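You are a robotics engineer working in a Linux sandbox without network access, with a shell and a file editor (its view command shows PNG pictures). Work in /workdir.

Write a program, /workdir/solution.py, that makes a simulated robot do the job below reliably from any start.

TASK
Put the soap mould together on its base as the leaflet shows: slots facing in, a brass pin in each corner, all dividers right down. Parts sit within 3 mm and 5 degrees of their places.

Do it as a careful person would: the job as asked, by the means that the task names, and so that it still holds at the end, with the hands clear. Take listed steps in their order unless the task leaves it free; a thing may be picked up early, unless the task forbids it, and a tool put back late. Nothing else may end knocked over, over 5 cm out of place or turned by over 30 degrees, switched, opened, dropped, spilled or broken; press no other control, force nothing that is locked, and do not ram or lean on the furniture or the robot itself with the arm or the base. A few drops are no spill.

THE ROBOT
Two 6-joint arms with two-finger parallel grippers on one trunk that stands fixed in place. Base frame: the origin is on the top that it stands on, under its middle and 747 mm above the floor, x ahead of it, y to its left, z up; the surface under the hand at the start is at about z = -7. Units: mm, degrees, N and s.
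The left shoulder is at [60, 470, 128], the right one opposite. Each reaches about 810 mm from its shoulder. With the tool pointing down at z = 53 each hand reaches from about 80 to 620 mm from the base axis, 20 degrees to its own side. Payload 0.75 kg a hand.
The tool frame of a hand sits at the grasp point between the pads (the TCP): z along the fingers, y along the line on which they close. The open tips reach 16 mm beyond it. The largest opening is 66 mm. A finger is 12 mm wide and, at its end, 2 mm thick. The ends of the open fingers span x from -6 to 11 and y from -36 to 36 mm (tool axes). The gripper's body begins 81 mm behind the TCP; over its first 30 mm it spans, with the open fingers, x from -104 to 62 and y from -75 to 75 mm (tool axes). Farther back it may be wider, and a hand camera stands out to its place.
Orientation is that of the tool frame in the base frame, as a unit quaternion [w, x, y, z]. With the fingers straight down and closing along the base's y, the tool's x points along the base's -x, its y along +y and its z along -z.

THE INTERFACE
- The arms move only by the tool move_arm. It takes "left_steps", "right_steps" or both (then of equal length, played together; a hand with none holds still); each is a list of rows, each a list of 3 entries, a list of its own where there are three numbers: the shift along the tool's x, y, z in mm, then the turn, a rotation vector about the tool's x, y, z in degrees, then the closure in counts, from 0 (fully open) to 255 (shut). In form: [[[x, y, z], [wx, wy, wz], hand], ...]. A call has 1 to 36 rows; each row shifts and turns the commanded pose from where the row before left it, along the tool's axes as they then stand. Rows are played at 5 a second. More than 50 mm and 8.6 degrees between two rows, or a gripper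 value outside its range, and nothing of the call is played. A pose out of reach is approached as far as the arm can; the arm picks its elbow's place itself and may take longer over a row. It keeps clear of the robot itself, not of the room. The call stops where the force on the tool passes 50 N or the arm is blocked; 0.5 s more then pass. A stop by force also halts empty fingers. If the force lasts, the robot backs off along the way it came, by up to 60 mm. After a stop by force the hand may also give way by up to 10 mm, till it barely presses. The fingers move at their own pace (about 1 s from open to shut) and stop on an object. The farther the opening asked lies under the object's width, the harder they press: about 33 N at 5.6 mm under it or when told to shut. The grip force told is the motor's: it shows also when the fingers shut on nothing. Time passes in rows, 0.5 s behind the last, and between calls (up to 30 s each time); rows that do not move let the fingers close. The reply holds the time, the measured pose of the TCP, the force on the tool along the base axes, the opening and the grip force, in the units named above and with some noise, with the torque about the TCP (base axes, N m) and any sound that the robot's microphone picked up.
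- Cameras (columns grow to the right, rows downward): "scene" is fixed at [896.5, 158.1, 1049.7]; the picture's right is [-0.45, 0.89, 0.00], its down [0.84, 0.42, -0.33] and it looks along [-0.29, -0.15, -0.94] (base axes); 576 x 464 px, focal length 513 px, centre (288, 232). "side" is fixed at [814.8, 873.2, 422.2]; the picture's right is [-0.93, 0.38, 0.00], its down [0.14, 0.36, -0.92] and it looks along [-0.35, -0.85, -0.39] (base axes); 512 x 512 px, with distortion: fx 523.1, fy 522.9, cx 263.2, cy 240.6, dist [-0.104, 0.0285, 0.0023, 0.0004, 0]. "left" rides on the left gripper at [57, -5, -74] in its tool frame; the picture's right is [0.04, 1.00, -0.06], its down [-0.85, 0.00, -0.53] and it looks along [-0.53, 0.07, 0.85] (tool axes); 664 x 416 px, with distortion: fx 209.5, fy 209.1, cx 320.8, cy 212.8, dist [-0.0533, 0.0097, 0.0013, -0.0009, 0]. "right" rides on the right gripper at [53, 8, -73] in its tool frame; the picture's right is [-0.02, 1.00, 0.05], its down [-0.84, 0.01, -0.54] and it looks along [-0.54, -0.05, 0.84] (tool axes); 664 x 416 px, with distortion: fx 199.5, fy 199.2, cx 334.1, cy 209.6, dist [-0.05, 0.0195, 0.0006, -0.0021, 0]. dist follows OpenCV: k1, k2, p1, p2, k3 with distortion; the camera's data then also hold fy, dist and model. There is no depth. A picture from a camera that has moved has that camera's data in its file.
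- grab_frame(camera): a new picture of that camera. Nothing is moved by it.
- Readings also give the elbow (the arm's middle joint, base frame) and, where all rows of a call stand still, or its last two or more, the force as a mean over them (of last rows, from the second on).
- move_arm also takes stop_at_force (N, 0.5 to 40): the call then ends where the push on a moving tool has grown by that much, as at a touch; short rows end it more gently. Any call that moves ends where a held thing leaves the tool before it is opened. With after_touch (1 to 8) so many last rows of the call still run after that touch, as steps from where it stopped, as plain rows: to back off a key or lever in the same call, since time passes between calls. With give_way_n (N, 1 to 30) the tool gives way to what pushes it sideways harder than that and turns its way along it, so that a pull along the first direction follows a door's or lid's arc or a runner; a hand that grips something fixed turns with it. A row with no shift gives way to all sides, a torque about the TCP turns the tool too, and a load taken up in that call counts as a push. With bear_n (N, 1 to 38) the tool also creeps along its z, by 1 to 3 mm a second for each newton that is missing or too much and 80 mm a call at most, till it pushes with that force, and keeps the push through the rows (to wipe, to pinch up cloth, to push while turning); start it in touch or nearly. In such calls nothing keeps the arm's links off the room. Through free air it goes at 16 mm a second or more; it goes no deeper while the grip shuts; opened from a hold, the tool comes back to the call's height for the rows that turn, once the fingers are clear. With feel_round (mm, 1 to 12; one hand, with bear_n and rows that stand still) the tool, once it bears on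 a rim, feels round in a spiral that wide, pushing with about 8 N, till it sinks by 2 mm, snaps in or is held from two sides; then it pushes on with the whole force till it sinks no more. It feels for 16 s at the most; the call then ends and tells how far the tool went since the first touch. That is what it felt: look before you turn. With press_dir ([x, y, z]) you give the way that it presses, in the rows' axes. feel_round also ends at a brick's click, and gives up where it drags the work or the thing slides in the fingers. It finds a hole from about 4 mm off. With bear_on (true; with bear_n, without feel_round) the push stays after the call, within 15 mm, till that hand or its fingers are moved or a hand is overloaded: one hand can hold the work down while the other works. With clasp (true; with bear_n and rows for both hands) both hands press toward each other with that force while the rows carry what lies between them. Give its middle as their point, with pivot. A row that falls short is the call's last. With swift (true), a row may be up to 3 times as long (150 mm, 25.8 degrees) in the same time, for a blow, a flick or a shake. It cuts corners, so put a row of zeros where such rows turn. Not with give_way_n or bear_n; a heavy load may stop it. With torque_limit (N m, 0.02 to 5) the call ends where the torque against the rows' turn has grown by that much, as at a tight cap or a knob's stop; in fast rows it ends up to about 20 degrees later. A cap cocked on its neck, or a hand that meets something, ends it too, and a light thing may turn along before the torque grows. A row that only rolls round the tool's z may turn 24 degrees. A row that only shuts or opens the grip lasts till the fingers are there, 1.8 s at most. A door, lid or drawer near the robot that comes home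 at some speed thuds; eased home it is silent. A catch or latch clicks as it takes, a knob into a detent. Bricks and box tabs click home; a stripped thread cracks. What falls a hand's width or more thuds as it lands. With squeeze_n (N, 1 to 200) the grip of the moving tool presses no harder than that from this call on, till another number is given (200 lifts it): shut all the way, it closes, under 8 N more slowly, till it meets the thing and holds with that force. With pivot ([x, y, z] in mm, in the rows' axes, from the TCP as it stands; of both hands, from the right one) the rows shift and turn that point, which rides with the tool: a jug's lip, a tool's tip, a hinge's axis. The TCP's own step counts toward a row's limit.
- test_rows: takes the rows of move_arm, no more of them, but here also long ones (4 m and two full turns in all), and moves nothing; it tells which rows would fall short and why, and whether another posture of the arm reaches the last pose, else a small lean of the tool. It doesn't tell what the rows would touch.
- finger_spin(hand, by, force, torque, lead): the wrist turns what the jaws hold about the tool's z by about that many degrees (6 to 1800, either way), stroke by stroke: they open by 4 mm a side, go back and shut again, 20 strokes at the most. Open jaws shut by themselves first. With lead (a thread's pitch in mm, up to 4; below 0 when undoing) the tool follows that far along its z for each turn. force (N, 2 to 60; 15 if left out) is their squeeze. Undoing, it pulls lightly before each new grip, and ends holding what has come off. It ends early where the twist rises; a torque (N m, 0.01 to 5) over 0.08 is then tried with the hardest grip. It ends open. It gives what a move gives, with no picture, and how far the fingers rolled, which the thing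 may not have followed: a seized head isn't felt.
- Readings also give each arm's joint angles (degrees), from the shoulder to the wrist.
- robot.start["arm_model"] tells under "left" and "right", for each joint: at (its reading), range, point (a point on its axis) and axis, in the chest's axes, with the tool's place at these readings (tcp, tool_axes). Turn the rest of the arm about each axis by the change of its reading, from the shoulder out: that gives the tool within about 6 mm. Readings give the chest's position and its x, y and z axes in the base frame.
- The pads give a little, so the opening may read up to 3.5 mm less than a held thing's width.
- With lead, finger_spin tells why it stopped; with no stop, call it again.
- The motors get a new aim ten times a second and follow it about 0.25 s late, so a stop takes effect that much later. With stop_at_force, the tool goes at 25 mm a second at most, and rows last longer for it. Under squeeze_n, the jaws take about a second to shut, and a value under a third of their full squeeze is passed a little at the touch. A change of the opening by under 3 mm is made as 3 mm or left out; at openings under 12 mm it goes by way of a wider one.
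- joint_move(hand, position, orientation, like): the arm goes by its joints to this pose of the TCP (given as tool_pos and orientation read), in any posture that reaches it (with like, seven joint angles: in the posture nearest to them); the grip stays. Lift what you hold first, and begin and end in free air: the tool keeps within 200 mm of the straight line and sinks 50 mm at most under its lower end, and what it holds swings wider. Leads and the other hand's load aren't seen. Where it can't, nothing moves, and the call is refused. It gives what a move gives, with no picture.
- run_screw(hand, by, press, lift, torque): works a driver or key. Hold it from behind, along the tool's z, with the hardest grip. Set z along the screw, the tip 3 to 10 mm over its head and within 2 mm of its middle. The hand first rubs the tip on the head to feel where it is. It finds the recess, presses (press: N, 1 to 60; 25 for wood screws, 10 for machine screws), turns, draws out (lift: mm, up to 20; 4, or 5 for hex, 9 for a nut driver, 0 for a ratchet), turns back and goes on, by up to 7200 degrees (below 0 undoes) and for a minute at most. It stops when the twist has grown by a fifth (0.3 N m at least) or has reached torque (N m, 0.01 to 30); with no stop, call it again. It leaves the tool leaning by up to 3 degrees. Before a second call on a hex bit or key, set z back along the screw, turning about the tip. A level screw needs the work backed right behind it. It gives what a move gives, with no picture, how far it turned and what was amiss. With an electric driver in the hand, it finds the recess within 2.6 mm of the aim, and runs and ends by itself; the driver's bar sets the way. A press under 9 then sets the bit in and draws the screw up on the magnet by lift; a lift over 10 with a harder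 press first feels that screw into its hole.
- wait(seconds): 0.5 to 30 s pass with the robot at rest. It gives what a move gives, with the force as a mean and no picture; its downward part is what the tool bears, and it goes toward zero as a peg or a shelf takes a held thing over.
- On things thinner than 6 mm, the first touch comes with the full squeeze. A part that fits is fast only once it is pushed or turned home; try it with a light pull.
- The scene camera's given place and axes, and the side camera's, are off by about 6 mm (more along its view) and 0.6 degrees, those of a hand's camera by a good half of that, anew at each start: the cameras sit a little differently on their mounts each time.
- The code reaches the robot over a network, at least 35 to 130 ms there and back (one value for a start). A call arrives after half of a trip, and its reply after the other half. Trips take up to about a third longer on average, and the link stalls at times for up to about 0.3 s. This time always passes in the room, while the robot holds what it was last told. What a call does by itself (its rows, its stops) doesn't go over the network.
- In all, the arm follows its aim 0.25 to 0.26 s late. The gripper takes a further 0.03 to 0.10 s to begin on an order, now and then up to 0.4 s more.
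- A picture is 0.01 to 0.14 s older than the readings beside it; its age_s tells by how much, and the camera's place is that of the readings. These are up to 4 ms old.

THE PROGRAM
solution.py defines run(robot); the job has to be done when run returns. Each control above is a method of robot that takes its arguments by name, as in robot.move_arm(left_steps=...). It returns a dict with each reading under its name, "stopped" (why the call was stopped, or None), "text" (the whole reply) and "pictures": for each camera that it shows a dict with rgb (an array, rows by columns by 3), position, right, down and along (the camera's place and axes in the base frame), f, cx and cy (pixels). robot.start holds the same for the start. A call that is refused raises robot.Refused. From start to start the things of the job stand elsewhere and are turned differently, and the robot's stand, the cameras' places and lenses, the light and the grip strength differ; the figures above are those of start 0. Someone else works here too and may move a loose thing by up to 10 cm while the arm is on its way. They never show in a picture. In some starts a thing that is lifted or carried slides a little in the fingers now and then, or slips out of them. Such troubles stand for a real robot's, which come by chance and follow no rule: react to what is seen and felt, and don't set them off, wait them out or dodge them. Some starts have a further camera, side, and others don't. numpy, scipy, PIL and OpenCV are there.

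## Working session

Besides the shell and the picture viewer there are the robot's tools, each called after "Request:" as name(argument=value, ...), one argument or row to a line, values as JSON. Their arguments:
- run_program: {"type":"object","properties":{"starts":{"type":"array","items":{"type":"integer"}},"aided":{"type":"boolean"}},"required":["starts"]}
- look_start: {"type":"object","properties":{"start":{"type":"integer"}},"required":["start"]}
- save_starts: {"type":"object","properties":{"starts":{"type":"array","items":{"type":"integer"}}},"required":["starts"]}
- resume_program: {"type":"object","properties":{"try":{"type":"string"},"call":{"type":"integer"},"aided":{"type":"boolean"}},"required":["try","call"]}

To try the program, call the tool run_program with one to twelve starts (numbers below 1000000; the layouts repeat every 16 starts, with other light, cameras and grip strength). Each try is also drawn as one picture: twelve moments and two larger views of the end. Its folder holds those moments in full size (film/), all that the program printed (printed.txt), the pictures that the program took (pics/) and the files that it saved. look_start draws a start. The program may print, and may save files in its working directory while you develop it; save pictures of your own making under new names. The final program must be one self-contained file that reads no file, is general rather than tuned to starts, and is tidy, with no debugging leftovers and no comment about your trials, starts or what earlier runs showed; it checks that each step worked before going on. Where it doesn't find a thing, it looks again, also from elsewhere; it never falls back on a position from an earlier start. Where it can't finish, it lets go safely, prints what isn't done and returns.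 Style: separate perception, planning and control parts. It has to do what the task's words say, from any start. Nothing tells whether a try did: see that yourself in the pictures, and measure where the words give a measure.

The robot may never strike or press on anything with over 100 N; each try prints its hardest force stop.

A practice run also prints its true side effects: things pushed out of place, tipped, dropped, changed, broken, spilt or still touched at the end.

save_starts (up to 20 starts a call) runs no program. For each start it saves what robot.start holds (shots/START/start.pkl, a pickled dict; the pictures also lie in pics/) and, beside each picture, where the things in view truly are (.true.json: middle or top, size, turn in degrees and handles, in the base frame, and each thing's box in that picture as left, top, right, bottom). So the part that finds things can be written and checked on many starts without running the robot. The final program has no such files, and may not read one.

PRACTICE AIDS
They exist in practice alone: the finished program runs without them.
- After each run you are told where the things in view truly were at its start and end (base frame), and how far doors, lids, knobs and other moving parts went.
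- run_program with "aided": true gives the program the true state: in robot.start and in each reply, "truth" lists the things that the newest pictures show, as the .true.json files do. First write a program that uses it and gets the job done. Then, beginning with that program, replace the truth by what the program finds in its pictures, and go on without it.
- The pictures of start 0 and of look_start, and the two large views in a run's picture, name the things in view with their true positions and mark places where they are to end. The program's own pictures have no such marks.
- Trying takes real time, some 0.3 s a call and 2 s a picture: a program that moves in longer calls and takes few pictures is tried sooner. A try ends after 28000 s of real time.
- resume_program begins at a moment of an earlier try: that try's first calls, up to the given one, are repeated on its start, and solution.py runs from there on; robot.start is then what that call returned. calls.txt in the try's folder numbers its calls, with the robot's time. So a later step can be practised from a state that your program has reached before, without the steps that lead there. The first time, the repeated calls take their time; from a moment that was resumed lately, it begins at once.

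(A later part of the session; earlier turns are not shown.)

```bash
cd /workdir; cat src/f_world.py src/f_world2.py; cat dev/z_lean.py dev/z_trace.py
```

```text
# ======================================================================================================
# Perception: what is where
# ======================================================================================================


class Trouble(Exception):
    """Something is not as it was expected to be."""


class Body(Node):
    """A thing on the table, with what has happened to it so far."""

    def __init__(self, kind, pose, shape):
        super().__init__(kind, pose, shape)
        self.failed_picks, self.given_up, self.alarms, self.moves, self.in_doubt = [], [], 0, 0, False

    def confirm(self, evidence, needed):
        """Raises the alarm where the thing is hardly seen. Each alarm that proves false lowers the bar."""
        if evidence < needed * 0.6 ** self.alarms:
            self.alarms += 1
            raise Trouble(f'the {self.kind} is not seen where it should be')


Misfit = namedtuple('Misfit', 'beside above turned')
TOLERANCE = Misfit(3.0, 3.0, 5.0)
USUAL_TABLE = -6.0


class Seat:
    """The place of one part on the base."""

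    def __init__(self, world, kind, place):
        self.world, self.kind, self.place = world, kind, place
        self.tries = self.repairs = 0

    @property
    def local(self):
        return move(np.multiply(self.place[:3], self.world.scale)) @ turn('z', self.place[3])

    @property
    def pose(self):
        return self.world.base.pose @ self.local

    @property
    def ends(self):
        """Two points at the far ends of the part, in its frame."""
        half = SLABS[self.kind][0] if self.kind in SLABS else 0
        return np.array([(-half, 0, 20), (half, 0, 20 if half else PIN_TOP)]) * self.world.scale

    def relative(self, body):
        """A part's pose in the seat's frame, leaving out the turns that make no difference."""
        pose = inverse(self.pose) @ body.pose
        period = 360 if self.kind in WALLS else 180 if self.kind in DIVIDERS else 0.01
        return pose @ turn('z', wrap(heading(pose), period) - heading(pose))

    def misfit(self, body):
        """How far a part's worse end is beside and above its place, and how far the part is turned."""
        pose = self.relative(body)
        offsets = apply(pose, self.ends) - self.ends
        return Misfit(length(offsets[:, :2]).max(), offsets[:, 2].max(), length(to_twist(pose)[3:]))

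    @property
    def occupant(self):
        """The part that has entered this seat, whether it is right down or not."""
        for body in self.world.of_kind(self.kind):
            beside, above, turned = self.misfit(body)
            if body.parent in (None, self.world.base) and beside < 6 and above < ENTRY[self.kind] - 3 and turned < 10:
                return body
        return None

    @property
    def faulty(self):
        """Whether the part in this seat is not right in its place."""
        return self.occupant is not None and np.greater(self.misfit(self.occupant), TOLERANCE).any()

    @property
    def guides(self):
        return [seat for seat in self.world.seats if seat.kind == GUIDE[self.kind] and seat.occupant]

    def mating_pose(self):
        """The seat's pose, shifted along with the parts that guide into it."""
        guides = self.guides
        if not guides:
            return self.pose
        ends = self.ends * (1, 1, 0) + ENTRY[self.kind] * self.world.scale * UP
        moved = []
        for end in apply(self.pose, ends):
            guide = min(guides, key=lambda seat: length(seat.pose[:3, 3] - end))
            moved.append(apply(inverse(self.pose) @ guide.occupant.pose @ inverse(guide.pose), end))
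        x, y, _ = moved[1] - moved[0]
        return self.pose @ shift(*np.mean(moved, 0)[:2]) @ turn('z', np.degrees(np.arctan2(y, x)))


class World:
    """All that is known about the things on the table."""

    def __init__(self):
        self.table, self.scale, self.shapes = USUAL_TABLE, 1.0, make_shapes(1.0)
        self.bodies, self.letdowns = [], []
        self.seats = [Seat(self, kind, place) for kind, places in SEATS.items() for place in places]

    def add(self, kind, pose):
        self.bodies.append(Body(kind, pose, self.shapes[kind]))
        return self.bodies[-1]

    def forget(self, body):
        self.bodies.remove(body)
        self.letdowns.append(body)

    def mistrust(self, body):
        """The extra evidence needed for a part in a place that is far out, or where one was lately given up."""
        letdowns = sum(old.kind == body.kind and length(old.centre - body.centre) < 8 for old in self.letdowns)
        return 0.08 * letdowns + max(self.outside(body.centre) - 40, 0) / 700

    def of_kind(self, *kinds):
        return [body for body in self.bodies if body.kind in kinds]

    @property
    def base(self):
        return self.of_kind(BASE)[0]

    @property
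    def stands(self):
        return self.of_kind(BASE, WALL_BOARD, PIN_BOARD)

    @property
    def pin_board(self):
        return self.of_kind(PIN_BOARD)[0]

    @property
    def on_board(self):
        """The parts that rest on the pin board."""
        board = self.pin_board
        return [part for part in self.loose(*SEATS)
                if (np.abs(apply(inverse(board.pose), part.centre)) < board.shape.high)[:2].all()]

    @property
    def pin_stock(self):
        return apply(self.pin_board.pose, (70, 0, 0))

    @property
    def pin_holes(self):
        return self.pin_board.pose @ move(PIN_STOCK * self.scale)

    @property
    def mould(self):
        return [self.base] + [part for seat in self.seats if (part := seat.occupant)]

    def outside(self, points):
        """How far points are beyond the stretch of the table that the robot, the base and the boards stand on."""
        known = np.vstack([apply(body.pose, body.shape.corners) for body in self.stands] + [SHOULDERS])
        planes = ConvexHull(known[:, :2]).equations
        return (points[..., :2] @ planes[:, :2].T + planes[:, 2]).max(-1)

    def precarious(self, part):
        """Whether a part stands up outside the pin board's clips and holes, where a jolt may topple it."""
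        if part.kind == CROSS_DIVIDER:
            feet = apply(inverse(self.pin_board.pose) @ part.pose, np.outer(CLIPS[1], (1, 0, 0))) / self.scale
            return part in self.on_board and not fallen(part) and np.abs(feet[:, :1] - CLIPS[0]).min() > 4
        holes = self.pin_holes[:, :3, 3]
        return part.kind == PIN and part.pose[2, 2] > 0.7 and length(holes - part.pose[:3, 3]).min() > 6

    def free_seats(self, kind):
        return [seat for seat in self.seats if seat.kind == kind and not seat.occupant]

    def missing(self, kind):
        return (len(SEATS[kind]) if kind in SEATS else 1) - len(self.of_kind(kind))

    def loose(self, *kinds):
        mould = self.mould
        return [body for body in self.of_kind(*kinds) if body not in mould]

    def resize(self, scale):
        self.scale, self.shapes = scale, make_shapes(scale)
        for body in self.bodies:
            body.shape = self.shapes[body.kind]

ARM_SPREAD = np.array([1.8, 1.8, 1.8, 0.4, 0.4, 0.4])
GRIP_SPREAD = np.array([1.5, 0.4, 1.5, 1.0, 2.5, 0.7])
WRENCHED = np.array([1.0, 1.5, 1.0, 6.0, 0.5, 8.0])
PLAY = np.array([0.6, 0.4, 0.15, 0.7, 0.08, 0.2])
SLIP_SPREAD = np.array([4.0, 0.4, 4.0, 1.0, 5.0, 0.7])
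SHOVES = np.array([(x, y, 0, 0, 0, 0) for x in range(-80, 81, 40) for y in range(-80, 81, 40)])


def on_table(body, shift_spread, turn_spread, tilt_spread=0.01):
    """The freedom of a thing that rests on something level."""
    rise_spread = 0.01 + 0.4 * tilt_spread
    return Freedom(body, (shift_spread, shift_spread, rise_spread, tilt_spread, tilt_spread, turn_spread),
                   move(body.centre))


def at_rest(part, spread):
    return leaning(part, spread) or on_table(part, spread, spread * (2 if part.kind == PIN else 0.7), spread / 2)


def in_grip(arm, factor=1.0):
    """The freedom of a held part. A divider that is held by its edges may also tip between the fingers."""
    tipping = 8 * np.eye(6)[3] * (arm.load.kind in DIVIDERS and arm.grasp.widths > EDGEWISE)
    return Freedom(arm.load, GRIP_SPREAD * factor + tipping, arm.tool.pose @ move(PAD))


def slips(part, lengthwise):
    """Twists by which a held part may have turned between the pads, or lie farther along them than was thought."""
    turned = np.outer([0, 10, -10, 20, -20, 32, -32, 45, -45, 60, -60, 78, -78], [0, 0, 0, 0, 1, 0])
    slid = np.outer([14, -14, 28, -28, 45, -45], np.r_[part.local[:3, 0], 0, 0, 0])
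    return np.vstack([turned, slid]) if lengthwise and part.kind != PIN else turned


def in_place(seat):
    """The play that a part has about its seat."""
    part = seat.occupant
    freedom = Freedom(part, PLAY, part.pose)
    twist = to_twist(seat.relative(part))
    freedom.restart(part.local @ inverse(seat.relative(part)))
    freedom.set(twist.clip(-2 * PLAY, 2 * PLAY))
    return freedom


def in_seat(part):
    """The freedom of a part deep in its seat. Of a pin or divider mainly the top shows, but it is kept upright."""
    if part.kind in WALLS:
        return Freedom(part, (1, 0.7, 1.5, 1, 1.5, 0.7))
    top, axis = move(apply(part.pose, 0.9 * part.shape.high * UP)), part.pose[:3, 2 if part.kind == PIN else 1]
    part.pose = top @ align(axis, UP if part.kind == PIN else unit(axis * (1, 1, 0))) @ inverse(top) @ part.pose
    spread = (1, 1, 1.5, 0.1, 0.1, 0.1) if part.kind == PIN else (1, 0.7, 1.5, 0.15, 1.5, 0.7)
    return Freedom(part, spread, top @ frame(part.pose[:3, :3]))


Sighting = namedtuple('Sighting', 'subject anchors outlines')


class Eyes:
    """Takes pictures and brings the world's model into line with them."""

    def __init__(self, robot, world, arms):
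        self.robot, self.world, self.arms = robot, world, arms
        self.overhead = Node('camera', camera_pose(robot.start['pictures']['scene']))

    def forget(self):
        """Drops all that has been made out so far."""
        self.world.table, self.world.bodies = USUAL_TABLE, []
        self.overhead.pose = camera_pose(self.robot.start['pictures']['scene'])
        for arm in self.arms:
            arm.calibrate(np.zeros(6), arm.given_mount)

    def picture(self, camera):
        return self.robot.grab_frame(camera=camera)['pictures'][camera]

    def scene(self):
        return View(self.picture('scene'), self.overhead)

    def of(self, arm):
        return HandView(self.picture(arm.side), arm)

    def outlines(self, views, wanted):
        return [Outline(view, self.world.bodies + [arm.tool for arm in self.arms if arm is not view.arm], wanted, 3)
                for view in views]

    def watch(self, arms, anchors, subject, others=(), arrived=False):
        """Places the hands by the anchors and fits the freedoms; gives the evidence for subject and anchors."""
        def fit():
            for widths in ((2.5, 1.8), (1.2, 0.9, 0.7)):
                drawn = self.outlines(views, anchors + [body])
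                refine(drawn, [subject, *roots, *others], widths)
            return drawn

        body, believed, views = subject.node, subject.node.local, [self.of(arm) for arm in arms]
        roots = [Freedom(arm.root, ARM_SPREAD * (1 if arrived else 0.4), arm.tool.pose) for arm in arms]
        if arrived:
            for outline, root in zip(self.outlines(views, anchors), roots):
                search([outline], root, 16)
                refine([outline], [root], (2, 1.5))
        search(self.outlines(views, [body]), subject, 20)
        outlines = fit()
        held = body.parent in [arm.tool for arm in self.arms]
        convincing = 0.42 + 0.25 * body.in_doubt if len(arms) > 1 else 0.42 * (body.kind != PIN)
        if held and evidence(outlines, body) < convincing:
            slip = Freedom(body, SLIP_SPREAD, body.parent.pose @ move(PAD))
            jumps = slips(body, arrived and len(arms) > 1)
            relocate(lambda: self.outlines(views, [body]), slip, jumps, 0.65 - 0.1 * len(arms))
            subject.restart(body.local)
            outlines = fit()
        if held and len(arms) == 1 and evidence(outlines, body) < 0.2:
            body.local = believed
        anchored = [o.support()[np.isin(o.owner, [o.bodies.index(body) for body in anchors])] for o in outlines]
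        return Sighting(evidence(outlines, body), np.concatenate(anchored + [[0]]).mean(), outlines)

    def register(self, view):
        """Places one picture's camera by the known things in it."""
        camera = Freedom(view.camera, ARM_SPREAD)
        refine([Outline(view, self.world.bodies, self.world.stands + self.world.of_kind(*SLABS))], [camera],
               (3, 2, 1.5, 1))

    def find_leaflet(self, view):
        merit, pose = leaflet_pose(Scan(view, [arm.tool for arm in self.arms if arm is not view.arm]), self.world.table)
        if merit > 0.6:
            self.world.bodies = [body for body in self.world.bodies if body.kind != LEAFLET]
            self.world.add(LEAFLET, pose)

    def find_stands(self, view):
        """Looks for the leaflet, the base and the boards in one picture; tells whether all are known now."""
        world = self.world
        if not world.of_kind(LEAFLET):
            self.find_leaflet(view)
        if not world.of_kind(BASE):
            world.resize(rough_scale([view], world.table))
        for kind in filter(world.missing, (BASE, PIN_BOARD, WALL_BOARD)):
            find_stand(kind, view, world)
        return all(map(world.of_kind, THICKNESS))

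    def clarity(self, scene):
        """How well a picture bears out the base and each of the boards."""
        return np.array([evidence(self.outlines([scene], [stand]), stand) for stand in self.world.stands])

    def follow_stands(self, scene):
        """Finds the base and the boards anew; gives those that have been moved."""
        moved = []
        for stand in self.world.stands:
            before, group = stand.centre, [body for body in self.world.bodies if body.follows(stand)]
            draw = partial(self.outlines, [scene], group)
            if evidence(draw(), stand) < 0.7:
                relocate(draw, on_table(stand, 18, 5), SHOVES)
            if length(stand.centre - before) > 5:
                stand.alarms = 0
                moved.append(stand)
        return moved

    def inspect(self, views, part, freedom=None):
        """Fits a part to new pictures and gives the evidence for it, which is full if none is near enough to tell."""
        rest = [body for body in self.world.bodies if body is not part]
        close = [view for view in best_views(views, rest, part, 5) if length(view.eye - part.centre) < 450]
        return examine(views, rest, part, freedom) if close else 1.0

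    def review(self, views):
        """Checks the known parts against new pictures, forgets those that are gone and looks for what is missing."""
        seated = self.world.mould[1:]
        unfastened = seated if all(part.kind in WALLS for part in seated) else []
        for part in self.world.of_kind(*SEATS):
            if part.parent is None:
                gone = self.inspect(views, part) < 0.3
            else:
                gone = part in unfastened and self.inspect(views, part, in_seat(part)) < 0.26
            if gone:
                self.world.forget(part)
        self.find_missing(views)
        for part in self.world.mould[1:]:
            part.ride_on(self.world.base)

    def find_missing(self, views):
        for thorough, kinds in itertools.product((False, True), (WALLS, DIVIDERS)):
            find(kinds, views, self.world, thorough)
        find([PIN], views, self.world)
_a0=Job.assemble
def _assemble(self):
    w=self.world; T=self.transfers[CROSS_DIVIDER]; rng=np.random.default_rng(int(abs(w.base.centre[0])*10))
    try:
        if any(map(w.missing,SEATS)): self.recover()
        X=lambda p:apply(inverse(w.pin_board.pose),p.centre)[0]
        ds=sorted(w.loose(CROSS_DIVIDER),key=X); _log('RESULT x',np.array([X(d)/w.scale for d in ds]),[bool(w.precarious(d)) for d in ds])
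        pairs=[(a,b) for i,a in enumerate(ds) for k,b in enumerate(ds) if abs(i-k)==1 and not w.precarious(b)]
        a,b=pairs[rng.integers(len(pairs))]; side=np.sign(apply(inverse(b.pose),a.centre)[1]); d=rng.uniform(13,32)
        self.pick(T.best_pick([a],[])); arm=next(x for x in self.arms if x.load)
        poses=b.pose@shift(rng.uniform(-14,14),side*d*w.scale,1)@turn('z',rng.uniform(-2,2))@turn('x',side*11)@turn('z',[0,180])
        pose=min(poses,key=lambda p:length(to_twist(inverse(p)@a.pose)[3:])); _log('RESULT lean',d)
        self.focus=pose[:3,3]; self.hands.put_down(arm,pose)
    except (Trouble,ValueError): pass
    with suppress(Trouble): self.recover()
    _a0(self)
Job.assemble=_assemble
MOST_SETBACKS=6

import sys as _sys; _sys.path.insert(0,'/workdir/dev')
exec(open('/workdir/dev/trace_body.py').read())
```

```bash
cd /workdir; cat src/g_planning.py; cat src/b_models.py | sed -n 1,140p
```

```text
# ======================================================================================================
# Planning: reach, obstacles, routes and viewpoints
# ======================================================================================================

ARM_RADIUS = 35
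JOINT_RANGE = np.array([(-150, 150), (-90, 64), (33, 158), (-165, 165), (13, 120), (-166, 166)])


def strain(joints):
    """Zero for an easy posture, rising toward the joints' limits and infinite beyond them."""
    room = np.minimum(joints - JOINT_RANGE[:, 0], JOINT_RANGE[:, 1] - joints)
    return np.where((room < 0).any(-1), np.inf, (np.clip(1 - room / 12, 0, 1) ** 2).sum(-1))


def tightness(room, least, ample):
    """Zero for ample room, rising to one at the least that will do, and infinite below that."""
    return np.where(room < least, np.inf, np.clip((ample - room) / (ample - least), 0, 1))


def reach(arm, tools, lift, terrain):
    """The strain of working at these tool poses and of rising straight from them, clear of things and of the arm."""
    low, high = arm.linkage.joints(tools), arm.linkage.joints(shift(z=lift) @ tools)
    costs = np.where(np.abs(high - low).max(-1) < 50, (strain(low) + strain(high)) / 2, np.inf)
    able = np.isfinite(costs)
    hand = apply(tools[able], HAND_BALLS[:, :3]) - arm.linkage.shoulder
    costs[able] += (tightness(terrain.headroom(underside(arm, low[able]), ARM_RADIUS), 0, 20)
                    + 2 * tightness((length(hand[..., :2]) - HAND_BALLS[:, 3]).min(-1), 110, 210) ** 2)
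    return costs


@cache
def hand_points(width):
    """Points on a hand: dense ones on the fingers, sparse ones on the rest."""
    fingers = whole_fingers(width)
    fine, coarse = skin(fingers, 3.0), skin(fingers, 7.0)
    return np.vstack([fine[fine[:, 2] > -14], coarse[coarse[:, 2] <= -14]]), skin(palm_solids(), 16.0)


def underside(arm, joints):
    """Points under the upper arm and the forearm."""
    places = np.stack([f[..., :3, 3] for f in arm.linkage.frames(joints)[1:4]], -2)
    return np.concatenate(np.linspace(places[..., :2, :], places[..., 1:, :], 12)[3:], -2) - ARM_RADIUS * UP


def slices(corners, count):
    """A solid cut across into so many."""
    return [np.vstack(pair) for pair in itertools.pairwise(np.linspace(*np.split(corners, 2), count + 1))]


class Terrain:
    """How high the obstacles reach over each square millimetre of the table."""

    CORNER, SIZE = np.array([-50, -800]), np.array([950, 1600])
    TRUNK = Node('trunk', np.eye(4), Shape([box((-60, 40), (-200, 200), (0, 900), BLACK)]))

    def __init__(self, table, bodies):
        self.table = table
        self.maps = {0: np.full(self.SIZE[::-1], table, np.float32)}
        solids = [piece for body in (self.TRUNK, *bodies) for corners in body.shape.solids
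                  for piece in slices(apply(body.pose, corners), 6 if body.kind == PIN else 1)]
        for corners in sorted(solids, key=lambda c: c[:, 2].max()):
            outline = cv2.convexHull(((corners[:, :2] - self.CORNER) * 16).astype(np.int32))
            cv2.fillConvexPoly(self.maps[0], outline, float(max(corners[:, 2].max(), table)), shift=4)

    def headroom(self, points, margin):
        """The least height of each set of points over the obstacles within a margin of them."""
        if margin not in self.maps:
            disc = cv2.getStructuringElement(cv2.MORPH_ELLIPSE, (2 * margin + 1, 2 * margin + 1))
            self.maps[margin] = cv2.dilate(self.maps[0], disc)
        cells = np.clip(points[..., :2] - self.CORNER + 0.5, 0, self.SIZE - 1).astype(int)
        return (points[..., 2] - self.maps[margin][cells[..., 1], cells[..., 0]]).min(-1)

    def crowding(self, tools, width, opening):
        """Zero where a hand has room to come down and shut, more where it is tight, infinite where not."""
        fingers, palm = (apply(tools, points) for points in hand_points(round(opening)))
        shut = apply(tools, fingertip_shape(round(width + 2)).corners)
        touching = np.maximum(-self.headroom(fingers, 0), 0)
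        blocked = (touching > 3.5) | (self.headroom(shut, 0) < -0.7) | (self.headroom(palm, 7) < 4)
        tight = (touching / 4 + sum(0.4 * (self.headroom(fingers, margin) < -2) for margin in (1, 2, 4))
                 + 0.5 * (self.headroom(palm, 15) < 12))
        return np.where(blocked, np.inf, tight)


def surroundings(world, *ignored):
    return Terrain(world.table, [body for body in world.bodies if body not in ignored])


def swept_points(arm, joints):
    """Points on the arm, its hand and what it holds."""
    points = [p[::3] for p in hand_points(FULL_OPENING)] + [hand_points(0)[0][::9]]
    if arm.load is not None:
        points.append(apply(arm.load.local, arm.load.shape.edge_points[0][::8]))
    line = underside(arm, joints)
    sides = ARM_RADIUS * np.array([(0, 0, 0), (1, 0, 0), (-1, 0, 0), (0, 1, 0), (0, -1, 0)])
    return np.concatenate([apply(arm.linkage.tool(joints), np.vstack(points)), *(line + side for side in sides)], -2)


def raised(arm, joints, level):
    """The posture with hand and load above a level, drawn in as far as the arm's length requires."""
    tool = shift(z=max(0, level - swept_points(arm, joints)[:, 2].min())) @ arm.linkage.tool(joints)
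    wrist = arm.linkage.wrist(tool)
    excess = max(0, length(wrist[:2]) - np.sqrt(max(595 ** 2 - wrist[2] ** 2, 0)))
    found = arm.linkage.joints(shift(*(-excess * unit(wrist[:2]))) @ tool)
    return np.clip(joints + np.clip(wrap(found - joints), -50, 50), *JOINT_RANGE.T)


def balls(arm, joints):
    """Centres and radii of balls that cover an arm and its hand."""
    frames = arm.linkage.frames(joints)
    forearm = np.moveaxis(np.linspace(frames[2][..., :3, 3], frames[3][..., :3, 3], 7), 0, -2)
    return np.concatenate([apply(frames[5], HAND_BALLS[:, :3]), forearm], -2), np.r_[HAND_BALLS[:, 3], [42] * 7]


def loaded_balls(arm, joints):
    """Balls that also cover what the hand holds."""
    centres, radii = balls(arm, joints)
    if arm.load is None:
        return centres, radii
    load = apply(arm.linkage.tool(joints) @ arm.load.local, arm.load.shape.edge_points[0][::12])
    return np.concatenate([centres, load], -2), np.r_[radii, [4] * load.shape[-2]]


def gap(first, second):
    """The least distance between two sets of balls."""
    (a, r), (b, s) = first, second
    return (length(a[..., :, None, :] - b[..., None, :, :]) - r[:, None] - s).min((-1, -2))


def route(arm, goal, terrain, other):
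    """Postures that lead to a tool pose, over all obstacles and past the other arm's balls; and the room left."""
    start, end = arm.joints, arm.linkage.joints(goal)
    best, most = None, -np.inf
    for level in (0, 120, 160, 200, 250, 310):
        a, b = (raised(arm, joints, terrain.table + level) for joints in (start, end))
        across = np.linspace(a, b, 40)
        whole = np.vstack([np.linspace(start, a, 6), across, np.linspace(b, end, 6)])
        room = min(terrain.headroom(swept_points(arm, across), 15).min(),
                   gap(loaded_balls(arm, whole), other).min() + 5)
        if room > most + 3:
            best, most = [a, b, end], room
        if room > min(25, 5 + np.abs(end - start).max()):
            break
    return best, most


def parked(arm):
    return move(arm.linkage.shoulder) @ turn('z', 35 * arm.outward) @ shift(260, 0, 70) @ POINTING_DOWN


def overlooks(arm):
    """Poses high over the table, for looking before anything on it is known."""
    swings = turn('z', np.array([-15, -55]) * arm.outward)
    return move(arm.linkage.shoulder) @ swings @ shift(300, 0, 215) @ POINTING_DOWN


def viewpoints(arm, target, terrain, distances, slants, dip=22):
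    """Tool poses, well clear of everything, whose camera sees a target above the fingertips."""
    distance, slant, bearing, roll = combinations(distances, slants, np.arange(0, 360, 20), np.arange(0, 360, 30))
    cameras = (move(target) @ turn('z', bearing) @ turn('y', slant) @ shift(z=distance) @ turn('z', roll)
               @ POINTING_DOWN @ turn('x', -dip))
    tools = cameras @ inverse(arm.mount)
    joints = arm.linkage.joints(tools)
    sight = np.moveaxis(np.linspace(target, cameras[:, :3, 3], 16), 0, 1)
    easy = (strain(joints) < 0.6) & (terrain.headroom(sight[:, 7:], 15) > -15)
    tools, joints = tools[easy], joints[easy]
    return tools[terrain.headroom(swept_points(arm, joints), 25) > 22]


def varied(arm, tools, traits, count):
    """So many of these poses, as unlike in their traits as can be, in a short tour."""
    chosen = [int(length(traits - np.median(traits, 0)).argmin())] if len(tools) else []
    while len(chosen) < min(count, len(tools)):
        chosen.append(int(length(traits[:, None] - traits[chosen]).min(1).argmax()))
    return sorted(tools[chosen], key=lambda tool: arm.linkage.joints(tool)[5] * np.sign(1e-3 - arm.joints[5]))


def calibration_poses(arm, target, terrain, count):
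    """Views of a target in postures that differ in every joint."""
    for distance, slants in ((235, (0, 15, 30, 42)), (320, (15, 30, 42, 52))):
        tools = viewpoints(arm, target, terrain, [distance], slants)
        if len(tools) > 6 * count:
            break
    return varied(arm, tools, arm.linkage.joints(tools) * (2, 2, 1.5, 1, 1.5, 0.5), count)


def search_poses(arm, target, terrain, count):
    """Views of a target from several sides, as steep as the arm's reach allows."""
    for distance, slants in ((220, (0, 12, 24)), (240, (12, 24, 36)), (300, (24, 36, 48)), (400, (36, 48, 58))):
        tools = viewpoints(arm, target, terrain, [distance], slants)
        if len(tools) > 12 * count:
            break
    return varied(arm, tools, np.hstack([(tools @ arm.mount)[:, :3, 3], 20 * tools[:, :3, 1]]), count)


def lookouts(watcher, worker, poses, points, terrain, bearing):
    """Poses, the best first, for watching points of a held part while it goes through these poses.

    The bearing is counted from the line on which the holding hand closes.
    """
    part, points = worker.load, apply(poses[0], points)
    target = points.mean(0) + 12 * UP
    tools = viewpoints(watcher, target, terrain, (150, 190, 240, 300, 380), (30, 42, 54, 66), 14)
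    joints, eyes = watcher.linkage.joints(tools), (tools @ watcher.mount)[:, :3, 3]
    working = [loaded_balls(worker, worker.linkage.joints(pose @ inverse(part.local))) for pose in poses]
    room = np.min([gap(balls(watcher, joints), other) for other in working], 0)
    centres, radii = (a[:len(HAND_BALLS) + 7] for a in working[0])
    sight = points - eyes[:, None]
    offsets = centres - eyes[:, None, None]
    along = np.minimum(np.sum(offsets * unit(sight)[:, :, None], -1), length(sight)[..., None])
    hidden = (length(offsets - along[..., None] * unit(sight)[:, :, None]) < radii + 8).any(-1).mean(-1)
    askew = angle_between((eyes - target)[:, :2], worker.tool.pose[:2, 1]) - bearing
    slant, roll = angle_between(eyes - target, UP), np.abs(joints[:, 5] - watcher.joints[5])
    costs = (length(eyes - target) / 110 + 1.6 * np.sin(np.radians(askew)) ** 2 + 3 * hidden + strain(joints)
             + ((slant - 55) / 30) ** 2 + (slant > 60) * (part.kind in DIVIDERS) + roll / 400)
    return [tools[k] for k in np.argsort(costs) if room[k] > 35]

# ======================================================================================================
# Models: the mould's parts at their nominal size, the hand and the arm
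# ======================================================================================================

BASE, WALL_BOARD, PIN_BOARD, LEAFLET = 'base', 'wall board', 'pin board', 'leaflet'
LONG_WALL, SHORT_WALL, PIN = 'long wall', 'short wall', 'pin'
LONG_DIVIDER, CROSS_DIVIDER = 'long divider', 'cross divider'
WALLS, DIVIDERS = (LONG_WALL, SHORT_WALL), (LONG_DIVIDER, CROSS_DIVIDER)

# A part's frame lies under its middle, x along it and z up; a wall's slots face +y.
# The frames of the base and the boards lie on the face that the walls stand on.
THICKNESS = {BASE: 32.7, WALL_BOARD: 12.0, PIN_BOARD: 12.0, LEAFLET: 0.0}
SLOTS = 45.2 * np.array([-1.5, -0.5, 0.5, 1.5])
WALL_TOP, LUG_TOP, LINER_TOP = 46.0, 22.5, 5.0
PIN_NECK, PIN_TOP, HEAD_RADIUS = 57.3, 71.0, 9.1
HEAD_MIDDLE = (PIN_NECK + PIN_TOP) / 2
LEAFLET_SLOPE = 63.0
PIN_STOCK = np.array([(95, y, 0.5) for y in (-75, -25, 25, 75)])
CLIPS = (-100, -55, -10, 35), (-47, 47)

# Half the length, half the thickness and the height of each flat part's top face.
SLABS = {LONG_WALL: (112.7, 8, WALL_TOP), SHORT_WALL: (82, 8, WALL_TOP),
         LONG_DIVIDER: (116.2, 2, 40.7), CROSS_DIVIDER: (69.4, 2, 40.5)}

# The places of the parts on the base, as x, y, z and heading, in the leaflet's order.
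SEATS = {
    LONG_WALL: [(0, -74, 0.5, 0), (0, 74, 0.5, 180)],
    SHORT_WALL: [(121, 0, 0.8, 90), (-121, 0, 0.8, -90)],
    PIN: [(x, y, WALL_TOP + 1.7 - PIN_NECK, 0) for x in (-121, 121) for y in (-74, 74)],
    LONG_DIVIDER: [(0, 0, LINER_TOP + 0.5, 0)],
    CROSS_DIVIDER: [(x, 0, LINER_TOP + 1, 90) for x in SLOTS],
}

# How far over its place a part first meets what guides it, and the kind of part that this guide is.
ENTRY = {LONG_WALL: 7.3, SHORT_WALL: LUG_TOP, PIN: 55.0, LONG_DIVIDER: 41.0, CROSS_DIVIDER: 40.5}
GUIDE = {LONG_WALL: None, SHORT_WALL: LONG_WALL, PIN: SHORT_WALL, LONG_DIVIDER: SHORT_WALL, CROSS_DIVIDER: LONG_WALL}


def hole(x, y, z):
    return cone(x, y, (z - 1, z + 0.05), (3.7, 3.7), HOLE, 12)


def comb(half, slots, y, z, mouth, material):
    """The teeth that remain between upright slots with flared mouths."""
    teeth = []
    for a, b in itertools.pairwise([None, *slots, None]):
        left = [(-half, z[1]), (-half, z[0])] if a is None else [
            (a + 4.5, z[1]), (a + 2.6, z[1] - mouth), (a + 2.6, z[0])]
        right = [(half, z[0]), (half, z[1])] if b is None else [
            (b - 2.6, z[0]), (b - 2.6, z[1] - mouth), (b - 4.5, z[1])]
        teeth.append(prism(left + right, 'y', *y, material))
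    return teeth


def wall_solids(body, end, slots, lug):
    solids = [box((-body, body), (-8, 4), (0, WALL_TOP), WOOD)] + comb(body, slots, (4, 8), (0, WALL_TOP), 6, WOOD)
    for k in (1, -1):
        solids += [box((k * body, k * end), (-8, 8), lug, WOOD), hole(k * (end - 8), 0, lug[1])]
    return solids


def base_solids():
    solids = [box((-150, 150), (-100, 100), (2 - THICKNESS[BASE], 0), RED),
              box((-112.5, 112.5), (-65.5, 65.5), (-1, LINER_TOP), WHITE)]
    for k in (1, -1):
        for axis, foot, half in (('x', 83, 141), ('y', 130, 86)):
            rim = [(k * foot, 0), (k * (foot + 11), 0), (k * (foot + 11), 7.3), (k * (foot + 3), 7.3)]
            solids.append(prism(rim, axis, -half, half, RED))
    return solids + [hole(x, y, 0) for x, y, _, _ in SEATS[PIN]]


def leaflet_solids():
    """An A3 sheet that leans back from its foot edge, which runs along x."""
    depth, height = 297 * np.cos(np.radians(LEAFLET_SLOPE)), 297 * np.sin(np.radians(LEAFLET_SLOPE))
    return [prism([(a * depth, a * height), (a * depth + 3, a * height), (b * depth + 3, b * height),
                   (b * depth, b * height)], 'x', -210, 210, PAPER)
            for a, b in itertools.pairwise(np.linspace(0, 1, 15))]


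class PinShape(Shape):
    """A pin. Seen from above, only its cap shows, as its sides then mirror what is behind them."""

    def __init__(self, scale):
        rings = [(0, 1.2), (4, 2.8), (PIN_NECK, 2.8), (PIN_NECK, HEAD_RADIUS), (69.4, HEAD_RADIUS), (PIN_TOP, 7.5)]
        solids = [cone(0, 0, (a, b), (r, s), BRASS) for (a, r), (b, s) in itertools.pairwise(rings) if b > a]
        super().__init__(solids, scale)
        self.cap = Shape(solids[-1:], scale)

    def seen_from(self, eye):
        return self.cap if angle_between(eye - self.cap.centre, UP) < 39 else self


def make_shapes(scale):
    tab = [(-20, 40.5), (20, 40.5), (20, 54.5), (16, 58.5), (-16, 58.5), (-20, 54.5)]
    solids = {
        BASE: base_solids(),
        WALL_BOARD: [box((-135, 135), (-115, 115), (-10.5, 0), BLUE)],
        PIN_BOARD: [box((-125, 125), (-95, 95), (-10.5, 0), BLUE), box((82, 108), (-90, 90), (0, 28.5), BLUE)]
        + [hole(x, y, 28.5) for x, y, _ in PIN_STOCK]
        + [box((x + 3 * k, x + 8 * k), (y - 6, y + 6), (0, 14), BLUE)
           for x, y, k in itertools.product(*CLIPS, (1, -1))],
        LONG_WALL: wall_solids(112.7, 129, SLOTS, (0, LUG_TOP)),
        SHORT_WALL: wall_solids(65.6, 82, [0], (LUG_TOP + 1, WALL_TOP)),
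        LONG_DIVIDER: [box((-116.2, 116.2), (-2, 2), (0, 19.5), WHITE)]
        + comb(116.2, SLOTS, (-2, 2), (19.5, 40.7), 4.3, WHITE),
        CROSS_DIVIDER: [box((k * 2.9, k * 69.4), (-2, 2), (0, 20), WHITE) for k in (1, -1)]
        + [box((-69.4, 69.4), (-2, 2), (20, 40.5), WHITE), prism(tab, 'y', -2, 2, WHITE)],
    }
    shapes = {kind: Shape(pieces, scale) for kind, pieces in solids.items()}
    return {LEAFLET: Shape(leaflet_solids()), PIN: PinShape(scale), **shapes}


FULL_OPENING, EDGEWISE = 66.0, 30.0
FINGERTIP = 14.5
PAD = np.array([3.4, 0.0, 8.5])
POINTING_DOWN = turn('y', 180)
SHOULDERS = np.array([(60, 470, 0.2), (60, -470, 0.2)])

# Balls (x, y, z, radius) that together cover a hand.
HAND_BALLS = np.array([(3.4, 0, 9, 7), (2, 0, -3, 11), (1, 0, -20, 17), (0, 0, -42, 30), (0, 0, -68, 36),
                       (0, 52, -93, 28), (0, -52, -93, 28), (0, 0, -105, 42), (54, 0, -84, 25), (-55, 0, -115, 34),
                       (-92, 0, -112, 28), (0, 0, -145, 44), (0, 0, -195, 44)])


def finger_solids(width, sections):
    """Both fingers, from cross-sections: z, the span in x and the span in y beyond the pad."""
    def ring(side, z, x, y):
        return [(x[i], side * (width / 2 + y[j]), z) for i, j in ((0, 0), (1, 0), (1, 1), (0, 1))]
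    return [Solid(ring(side, *a), ring(side, *b), BLACK) for side in (1, -1) for a, b in itertools.pairwise(sections)]


@cache
def fingertip_shape(width):
    """The straight-edged ends of the fingers."""
    return Shape(finger_solids(width, [(FINGERTIP, (-1.5, 8.3), (-0.5, 0.7)), (-40, (-19.6, 19.6), (4, 23.5))]))


def whole_fingers(width):
    return finger_solids(width, [(FINGERTIP, (-1.5, 8.3), (0, 1.5)), (-22, (-14, 16), (2, 16.5)),
```

```bash
cd /workdir; cat dev/snap.py dev/ov.py dev/show.sh dev/t_fd.py dev/t_fv.py; cat dev/trace_body.py; ls runs | tail -12; ls runs/034_start99 | head -30
```

```text
# load snapshots offline: from snap import *; job,arms,anchors,subject,a,k,calls=restore(path)
import sys,pickle,glob,json,os; sys.path.insert(0,'/workdir/dev')
import lib; from lib import *
np.set_printoptions(precision=1,suppress=True,linewidth=250,floatmode='fixed')
sys._classes=vars(lib)
class U(pickle.Unpickler):
    def persistent_load(s,i): return None
def restore(name):
    o=U(open(name,'rb')).load(); job=o[0] if isinstance(o,tuple) else o; job.world.resize(job.world.scale)
    for a in job.arms: a.tool.shape=hand_shape(round(a.width)); a.__dict__.setdefault('tries',0)
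    for b in job.world.bodies: b.__dict__.setdefault('in_doubt',False)
    job.world.__dict__.setdefault('letdowns',[])
    return o
_idx={}
def picture(run,call,cam=None):
    """the picture that call number `call` (1-based) took"""
    if run not in _idx:
        grabs=[int(l.split()[0]) for l in open(run+'/calls.txt') if 'grab_frame' in l]
        fs=sorted([f for f in glob.glob(run+'/pics/*.png') if not os.path.basename(f).startswith('000_')],key=lambda f:int(os.path.basename(f).split('_')[0]))
        _idx[run]=dict(zip(grabs[len(grabs)-len(fs):],fs))
    f=_idx[run][call]; d=json.load(open(f[:-4]+'.json')); d['rgb']=cv2.imread(f)[...,::-1].copy(); assert cam is None or cam in f,(f,cam); return d
def replay(run,n):
    job,arms,anchors,subject,a,k,calls=o=restore(f'{run}/s{n:03d}.pkl'); q=iter(range(calls+1,calls+9))
    job.eyes.picture=lambda cam:picture(run,next(q),cam)
    return o
def draw(o,sc=2):
    v=o.view; im=cv2.resize(v.rgb[...,::-1].astype(np.uint8),None,fx=sc,fy=sc,interpolation=cv2.INTER_CUBIC)
    if len(o):
        sp=o.support(); px,_=o.update()
        for p,s in zip(px,sp): cv2.circle(im,tuple(((p+.5)*sc*16-8).astype(int).tolist()),16,(0,255,0) if s>.5 else (255,0,255),-1,cv2.LINE_AA,4)
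    return im
def around(im,c,r,sc): 
    im=cv2.copyMakeBorder(im,r*sc,r*sc,r*sc,r*sc,0); x,y=np.clip((np.asarray(c)*sc).astype(int),0,np.array(im.shape[1::-1])-2*r*sc); return im[y:y+2*r*sc,x:x+2*r*sc].copy()
def sheet(ims,cols,out='/workdir/v/a.png'):
    ims=list(ims)
    while len(ims)%cols: ims.append(ims[0]*0)
    cv2.imwrite(out,np.vstack([np.hstack(ims[i:i+cols]) for i in range(0,len(ims),cols)]))
def looks(pattern,runs='016'):
    """(run, n) of the looks that follow log lines matching the pattern"""
    import re
    for run in sorted(glob.glob(f'/workdir/runs/{runs}_start*')):
        on=False
        for l in open(run+'/log.txt'):
            m=re.search(r' o(\d\d\d) ev',l)
            if m and on: yield run,int(m[1])
            elif not m and '. aim' not in l: on=bool(re.search(pattern,l))
def pic(f): d=json.load(open(f[:-4]+'.json')); d['rgb']=cv2.imread(f)[...,::-1].copy(); return d
def jobs(run): return sorted(glob.glob(f'{run}/job*.pkl'),key=lambda p:int(p.split('job')[-1][:-4]))
def scenes(run): return sorted([f for f in glob.glob(run+'/pics/*scene.png') if '/000_' not in f],key=lambda f:int(os.path.basename(f).split('_')[0]))
# python dev/ov.py run n n n : stack of overlays
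import sys
from PIL import Image
fs=[f'/workdir/runs/{sys.argv[1]}/o{int(n):03d}.jpg' for n in sys.argv[2:]]
ims=[Image.open(f) for f in fs]
W=max(i.size[0] for i in ims);H=sum(i.size[1] for i in ims)
m=Image.new('RGB',(W,H));y=0
for i in ims: m.paste(i,(0,y));y+=i.size[1]
m.thumbnail((1500,1600));m.save('/workdir/v/a.png')
grep -v ' \. aim' /workdir/runs/$1/log.txt | awk -v a=$2 -v b=$3 '($1+0>=a && $1+0<=b)' | sed -e 's/known:.*\(pb([^)]*)\).*lw([^)]*)/known: \1/' | cut -c1-${4:-190}; echo
# python t_fd.py RUN:N ... : find_missing on saved views; prints what is added
from t_fall import *
import time
for a in sys.argv[1:]:
    r,n=a.split(':'); run='/workdir/runs/'+r
    job=restore(f'{run}/before{n}.pkl'); views=load_views(f'{run}/views{n}.pkl'); w=job.world; old=list(w.bodies); t=time.time()
    miss=[k for k in SEATS if w.missing(k)]
    job.eyes.find_missing(views)
    print(a,miss,'->',[(b.kind,b.centre.round().tolist(),round(angle_between(b.pose[:3,2],UP)),round(examine(views,[x for x in w.bodies if x is not b],b,doubt=45),2)) for b in w.bodies if b not in old],'%.0fs'%(time.time()-t))
# python t_fv.py RUN:N : find_missing on saved views; draws what is added
from t_fall import *
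r,n=sys.argv[1].split(':'); run='/workdir/runs/'+r
job=restore(f'{run}/before{n}.pkl'); views=load_views(f'{run}/views{n}.pkl'); w=job.world; old=list(w.bodies)
job.eyes.find_missing(views)
for b in w.bodies:
    if b not in old:
        rest=[x for x in w.bodies if x is not b]; print(inverse(w.base.pose)@b.pose)
        ims=[around(draw(Outline(v,w.bodies,[b],spacing=2.5),3),v.project(b.centre),70,3) for v in best_views(views,rest,b,6)]
        sheet(ims,3)
# dev tracing: wraps the program's classes; writes log.txt, overlays oNNN.jpg and snapshots sNNN.pkl
import pickle,time,traceback,functools
np.set_printoptions(precision=1,suppress=True,linewidth=250,floatmode='fixed')
_S=dict(n=0,calls=0,clock=0,truth=None,job=None,seat=None,depth=0,outl=None); _LOG=open('log.txt','w')
def _f(v): return '['+' '.join(f'{x:.1f}' for x in np.ravel(v))+']'
def _log(*a): print(f"{_S['calls']:4d} {_S['clock']:5.0f}"+' '*_S['depth'],*[_f(x) if isinstance(x,(np.ndarray,tuple)) else f'{x:.2f}' if isinstance(x,(float,np.floating)) else x for x in a],file=_LOG,flush=True)
def _draw(o,sc=2):
    v=o.view; im=cv2.resize(v.rgb[...,::-1].astype(np.uint8),None,fx=sc,fy=sc,interpolation=cv2.INTER_CUBIC)
    if len(o):
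        sp=o.support(); px,_=o.update()
        for p,s in zip(px,sp): cv2.circle(im,tuple(((p+.5)*sc*16-8).astype(int).tolist()),16,(0,255,0) if s>.5 else (255,0,255),-1,cv2.LINE_AA,4)
    return im
class _Robot:
    def __init__(s,r): s.r=r; s.start=r.start; s.Refused=r.Refused
    def __getattr__(s,name):
        if name.startswith('__'): raise AttributeError(name)
        def call(**k):
            r=getattr(s.r,name)(**k); _S['calls']+=1; _S['clock']=r.get('clock',_S['clock'])
            if r.get('truth'): _S['truth']=r['truth']
            if name=='grab_frame': _S.setdefault('pics',[]).append(r['pictures'][k['camera']])
            else:
                odd=[l for l in r['text'].split('\n') if any(w in l.lower() for w in('sound','heard','thud','click','stopped','short'))]
                if odd: _log('!!',' | '.join(odd)[:300])
            return r
        return call
class _P(pickle.Pickler):
    def persistent_id(s,o):
        if isinstance(o,_Robot): return 'robot'
        if isinstance(o,Transfers): return 'transfers'
        if isinstance(o,Shape): return 'shape'
    def reducer_override(s,o):
        if isinstance(o,type) and globals().get(o.__name__) is o and o.__name__ in('Node','Body','Arm','World','Seat','Eyes','Hands','Job','Linkage','Grasps','Freedom'): return eval,(f"__import__('sys')._classes['{o.__name__}']",)
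        return NotImplemented
class _U(pickle.Unpickler):
    def persistent_load(s,i): return _S.get('robot') if i=='robot' else None
def _save(name,obj):
    try: _P(open(name,'wb')).dump(obj)
    except Exception as e: _log('save failed',repr(e))
def _restore(name):
    import sys; sys._classes=globals(); o=_U(open(name,'rb')).load(); job=o[0] if isinstance(o,tuple) else o; job.world.resize(job.world.scale)
    for a in job.arms: a.tool.shape=hand_shape(round(a.width)); a.__dict__.setdefault('tries',0)
    for b in job.world.bodies: b.__dict__.setdefault('in_doubt',False)
    job.world.__dict__.setdefault('letdowns',[])
    return o
def _short(x):
    if isinstance(x,Arm): return x.side
    if isinstance(x,Seat): _S['seat']=x; return f'seat({x.kind} {x.place[0]:.0f},{x.place[1]:.0f})'
    if isinstance(x,Node): return f'{x.kind}@{_f(x.centre)}'
    if isinstance(x,Grasps): return f'g(pad{_f(apply(x.poses,PAD))} z{_f(x.poses[:3,2])} x{_f(x.poses[:3,0])} w{x.widths:.1f})'
    if isinstance(x,np.ndarray) and x.shape[-2:]==(4,4): x=x.reshape(-1,4,4)[-1]; return f'{_f(x[:3,3])}/{heading(x):.0f}/{angle_between(x[:3,2],UP):.0f}'
    if isinstance(x,np.ndarray): return _f(x)
    if isinstance(x,tuple) and hasattr(x,'cost'): return f'cost {x.cost:.1f}'
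    return str(x)[:30] if isinstance(x,(str,int,float)) else ''
def _wrap(cls,name,after=None,before=None):
    if not hasattr(cls,name): return
    f=getattr(cls,name)
    def g(self,*a,**k):
        if before: before(self,*a)
        _log(name.upper(),*map(_short,a)); _S['depth']+=1
        try: r=f(self,*a,**k)
        except Trouble as e:
            if not hasattr(e,'told'): e.told=1; _log('TROUBLE',e)
            raise
        finally: _S['depth']-=1
        if after: after(self,r,*a)
        return r
    setattr(cls,name,g)
_w0,_o0=Eyes.watch,Eyes.outlines
def _outl(self,*a): _S['outl']=r=_o0(self,*a); return r
def _watch(self,arms,anchors,subject,*a,**k):
    _S['n']+=1; n=_S['n']; _S['pics']=[]; l0=subject.node.local; _save(f's{n:03d}.pkl',(_S['job'],arms,anchors,subject,a,k,_S['calls'])); r=_w0(self,arms,anchors,subject,*a,**k)
    cv2.imwrite(f'o{n:03d}.jpg',np.hstack([_draw(o) for o in _S['outl']])); b=subject.node; s=_S['seat']
    rel=('rel',to_twist(s.relative(b))) if s is not None and s.kind==b.kind and length(s.relative(b)[:2,3])<15 else ()
    _log(f'o{n:03d}',f'ev {r[0]:.2f} {r[1]:.2f} d',to_twist(inverse(subject.offset)@inverse(l0)@b.local@subject.offset),'r',*[round(length((x.tool.pose-x.tool.local)[:3,3])) for x in arms],*rel); return r
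Eyes.watch,Eyes.outlines=_watch,_outl
def _state(job,*a): _log('  known:',' '.join(f"{b.kind[0]}{b.kind.split()[-1][0]}({b.centre[0]:.0f},{b.centre[1]:.0f},{b.centre[2]:.0f};{angle_between(b.pose[:3,2],UP):.0f})" for b in job.world.bodies))
def _sheet(self,r,views):
    _S['n']+=1; ims=[cv2.resize(_draw(Outline(v,self.world.bodies),1),(664,416)) for v in views[:1]+views[1:][-5:]]; ims+=[ims[0]*0]*(6-len(ims))
    cv2.imwrite(f"o{_S['n']:03d}.jpg",np.vstack([np.hstack(ims[:3]),np.hstack(ims[3:])])); _log(f"o{_S['n']:03d} missing",[k for k in SEATS if self.world.missing(k)])
def _fits(ss): return ' '.join(s.kind[0]+s.kind.split()[-1][0]+(_f(s.misfit(s.occupant)) if s.occupant else '-') for s in ss)
def _chk(job,*a): _save(f"job{_S['calls']}.pkl",job)
for _n in('pick','hand_over','insert','put_down','drag','push_down','show','nudge'): _wrap(Hands,_n)
_wrap(Hands,'post_watcher',lambda s,r,w,ps,*a:_log('  dist',[round(length((x.tool.pose@x.mount)[:3,3]-ps[0][:3,3])) for x in r],'q',w.joints))
_wrap(Job,'survey',_state); _wrap(Job,'take_stock',_state,_chk); _wrap(Job,'fetch',None,_chk); _wrap(Job,'deliver',None,_chk); _wrap(Job,'pick'); _wrap(Job,'repair',None,_chk); _wrap(Job,'inspect',lambda j,r,ss:_log('  fit',_fits(ss)),_chk); _wrap(Eyes,'follow_stands',lambda e,r,v:_log('  moved',*map(_short,r),'ev',*[evidence(e.outlines([v],[b]),b) for b in e.world.stands])); _wrap(Job,'make_ready',lambda j,r:_log('  base',_short(j.world.base.pose)),_chk); _wrap(Eyes,'find_missing',_sheet)
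_wrap(BaseMover,'best_pose',lambda m,r:_log('  home',_short(m.home),'target',_short(r),m.costs(np.array([m.home,r]))))
_wrap(Arm,'take',lambda a,r,p,g:_log('  width',a.width,'inhand',to_twist(p.local@g.poses)))
def _go(self,arm,goal,terrain=None):
    c,room=self.route(arm,goal,terrain)
    if room<8: _log('LOWROOM',arm.side,room,_short(arm.tool.pose),_short(goal),'unknown' if terrain else '')
    arm.travel(c)
    if arm.load is not None: arm.check_load()
Hands.go=_go
_p0=Arm.press
def _press(self,f,*a,**k): z=self.tool.pose[:3,3]; _p0(self,f,*a,**k); _log('press',np.min(np.array(f)[:,2]),'moved',self.tool.pose[:3,3]-z)
Arm.press=_press
_wrap(Insertion,'scrape')
for _n in('enter','work_down','press_home'): _wrap(Insertion,_n,lambda s,r,*a:None if r else _log('  failed'),lambda s,*a:_S.update(ins=s))
_s0=Arm.slide
def _slide(self,pose,*a,**k):
    _s0(self,pose,*a,**k); i=_S.get('ins')
    if i is not None and i.part is self.load:
        I=inverse(i.seat.pose); g=to_twist(I@pose@i.part.local); t=to_twist(I@i.part.pose); _log('. aim',g[:3],'err',t-g)
Arm.slide=_slide
_f0=Arm.follow; _J=[]
def _follow(self,path,learning=.35):
    r0,w0,d0=self.reading,self.way,self.drift; _f0(self,path,learning); _J.append((self.side,_S['calls'],learning,len(path),self.load.kind if self.load else '',r0,w0,d0,np.array(path[-1])-self.offsets,self.way,self.command,self.reading))
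Arm.follow=_follow
_fm=Eyes.find_missing
def _fm2(self,views):
    pickle.dump([dict(rgb=v.raw,f=v.focal[0],fy=v.focal[1],cx=v.middle[0]+.5,cy=v.middle[1]+.5,dist=v.lens,pose=v.camera.pose,blind=np.packbits(v.blind)) for v in views],open(f"views{_S['calls']}.pkl",'wb')); _save(f"before{_S['calls']}.pkl",_S['job']); _fm(self,views)
Eyes.find_missing=_fm2
_v0=View.__init__
def _vi(self,p,c): _v0(self,p,c); self.raw=cv2.imencode('.png',np.asarray(p['rgb'],np.uint8))[1]
View.__init__=_vi
MOST_SETBACKS=4
_i0=Job.__init__
def _init(self,robot):
    _S['job']=self
    if not robot.start.get('clock',0): _i0(self,robot)
    else:
        name=open('/workdir/dev/resume.txt').read().strip(); o=_restore(name); self.__dict__.update((o[0] if isinstance(o,tuple) else o).__dict__); self.transfers={k:Transfers(k,self.world,self.arms) for k in SEATS}
        _S['calls']=int(name.split('job')[-1][:-4]); Job.survey=lambda s:None
Job.__init__=_init
_run0=run
def run(robot):
    t=time.process_time(); _S['robot']=_Robot(robot)
    try: _run0(_S['robot'])
    except Exception: _log(traceback.format_exc()); print('CRASH',traceback.format_exc()[-300:])
    w=_S['job'].world; pickle.dump(_J,open('joints.pkl','wb'))
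    if w.of_kind(BASE): _log('END cpu',round(time.process_time()-t),_fits(w.seats))
032_start87
032_start89
032_start93
032_start98
034_start100
034_start103
034_start105
034_start109
034_start114
034_start117
034_start90
034_start99
before48.pkl
before584.pkl
before679.pkl
before702.pkl
before708.pkl
before782.pkl
before79.pkl
before794.pkl
before805.pkl
before816.pkl
before826.pkl
before832.pkl
before850.pkl
calls.txt
film
film.png
job102.pkl
job119.pkl
job143.pkl
job161.pkl
job175.pkl
job199.pkl
job210.pkl
job239.pkl
job253.pkl
job267.pkl
job292.pkl
job301.pkl
job334.pkl
job344.pkl
```

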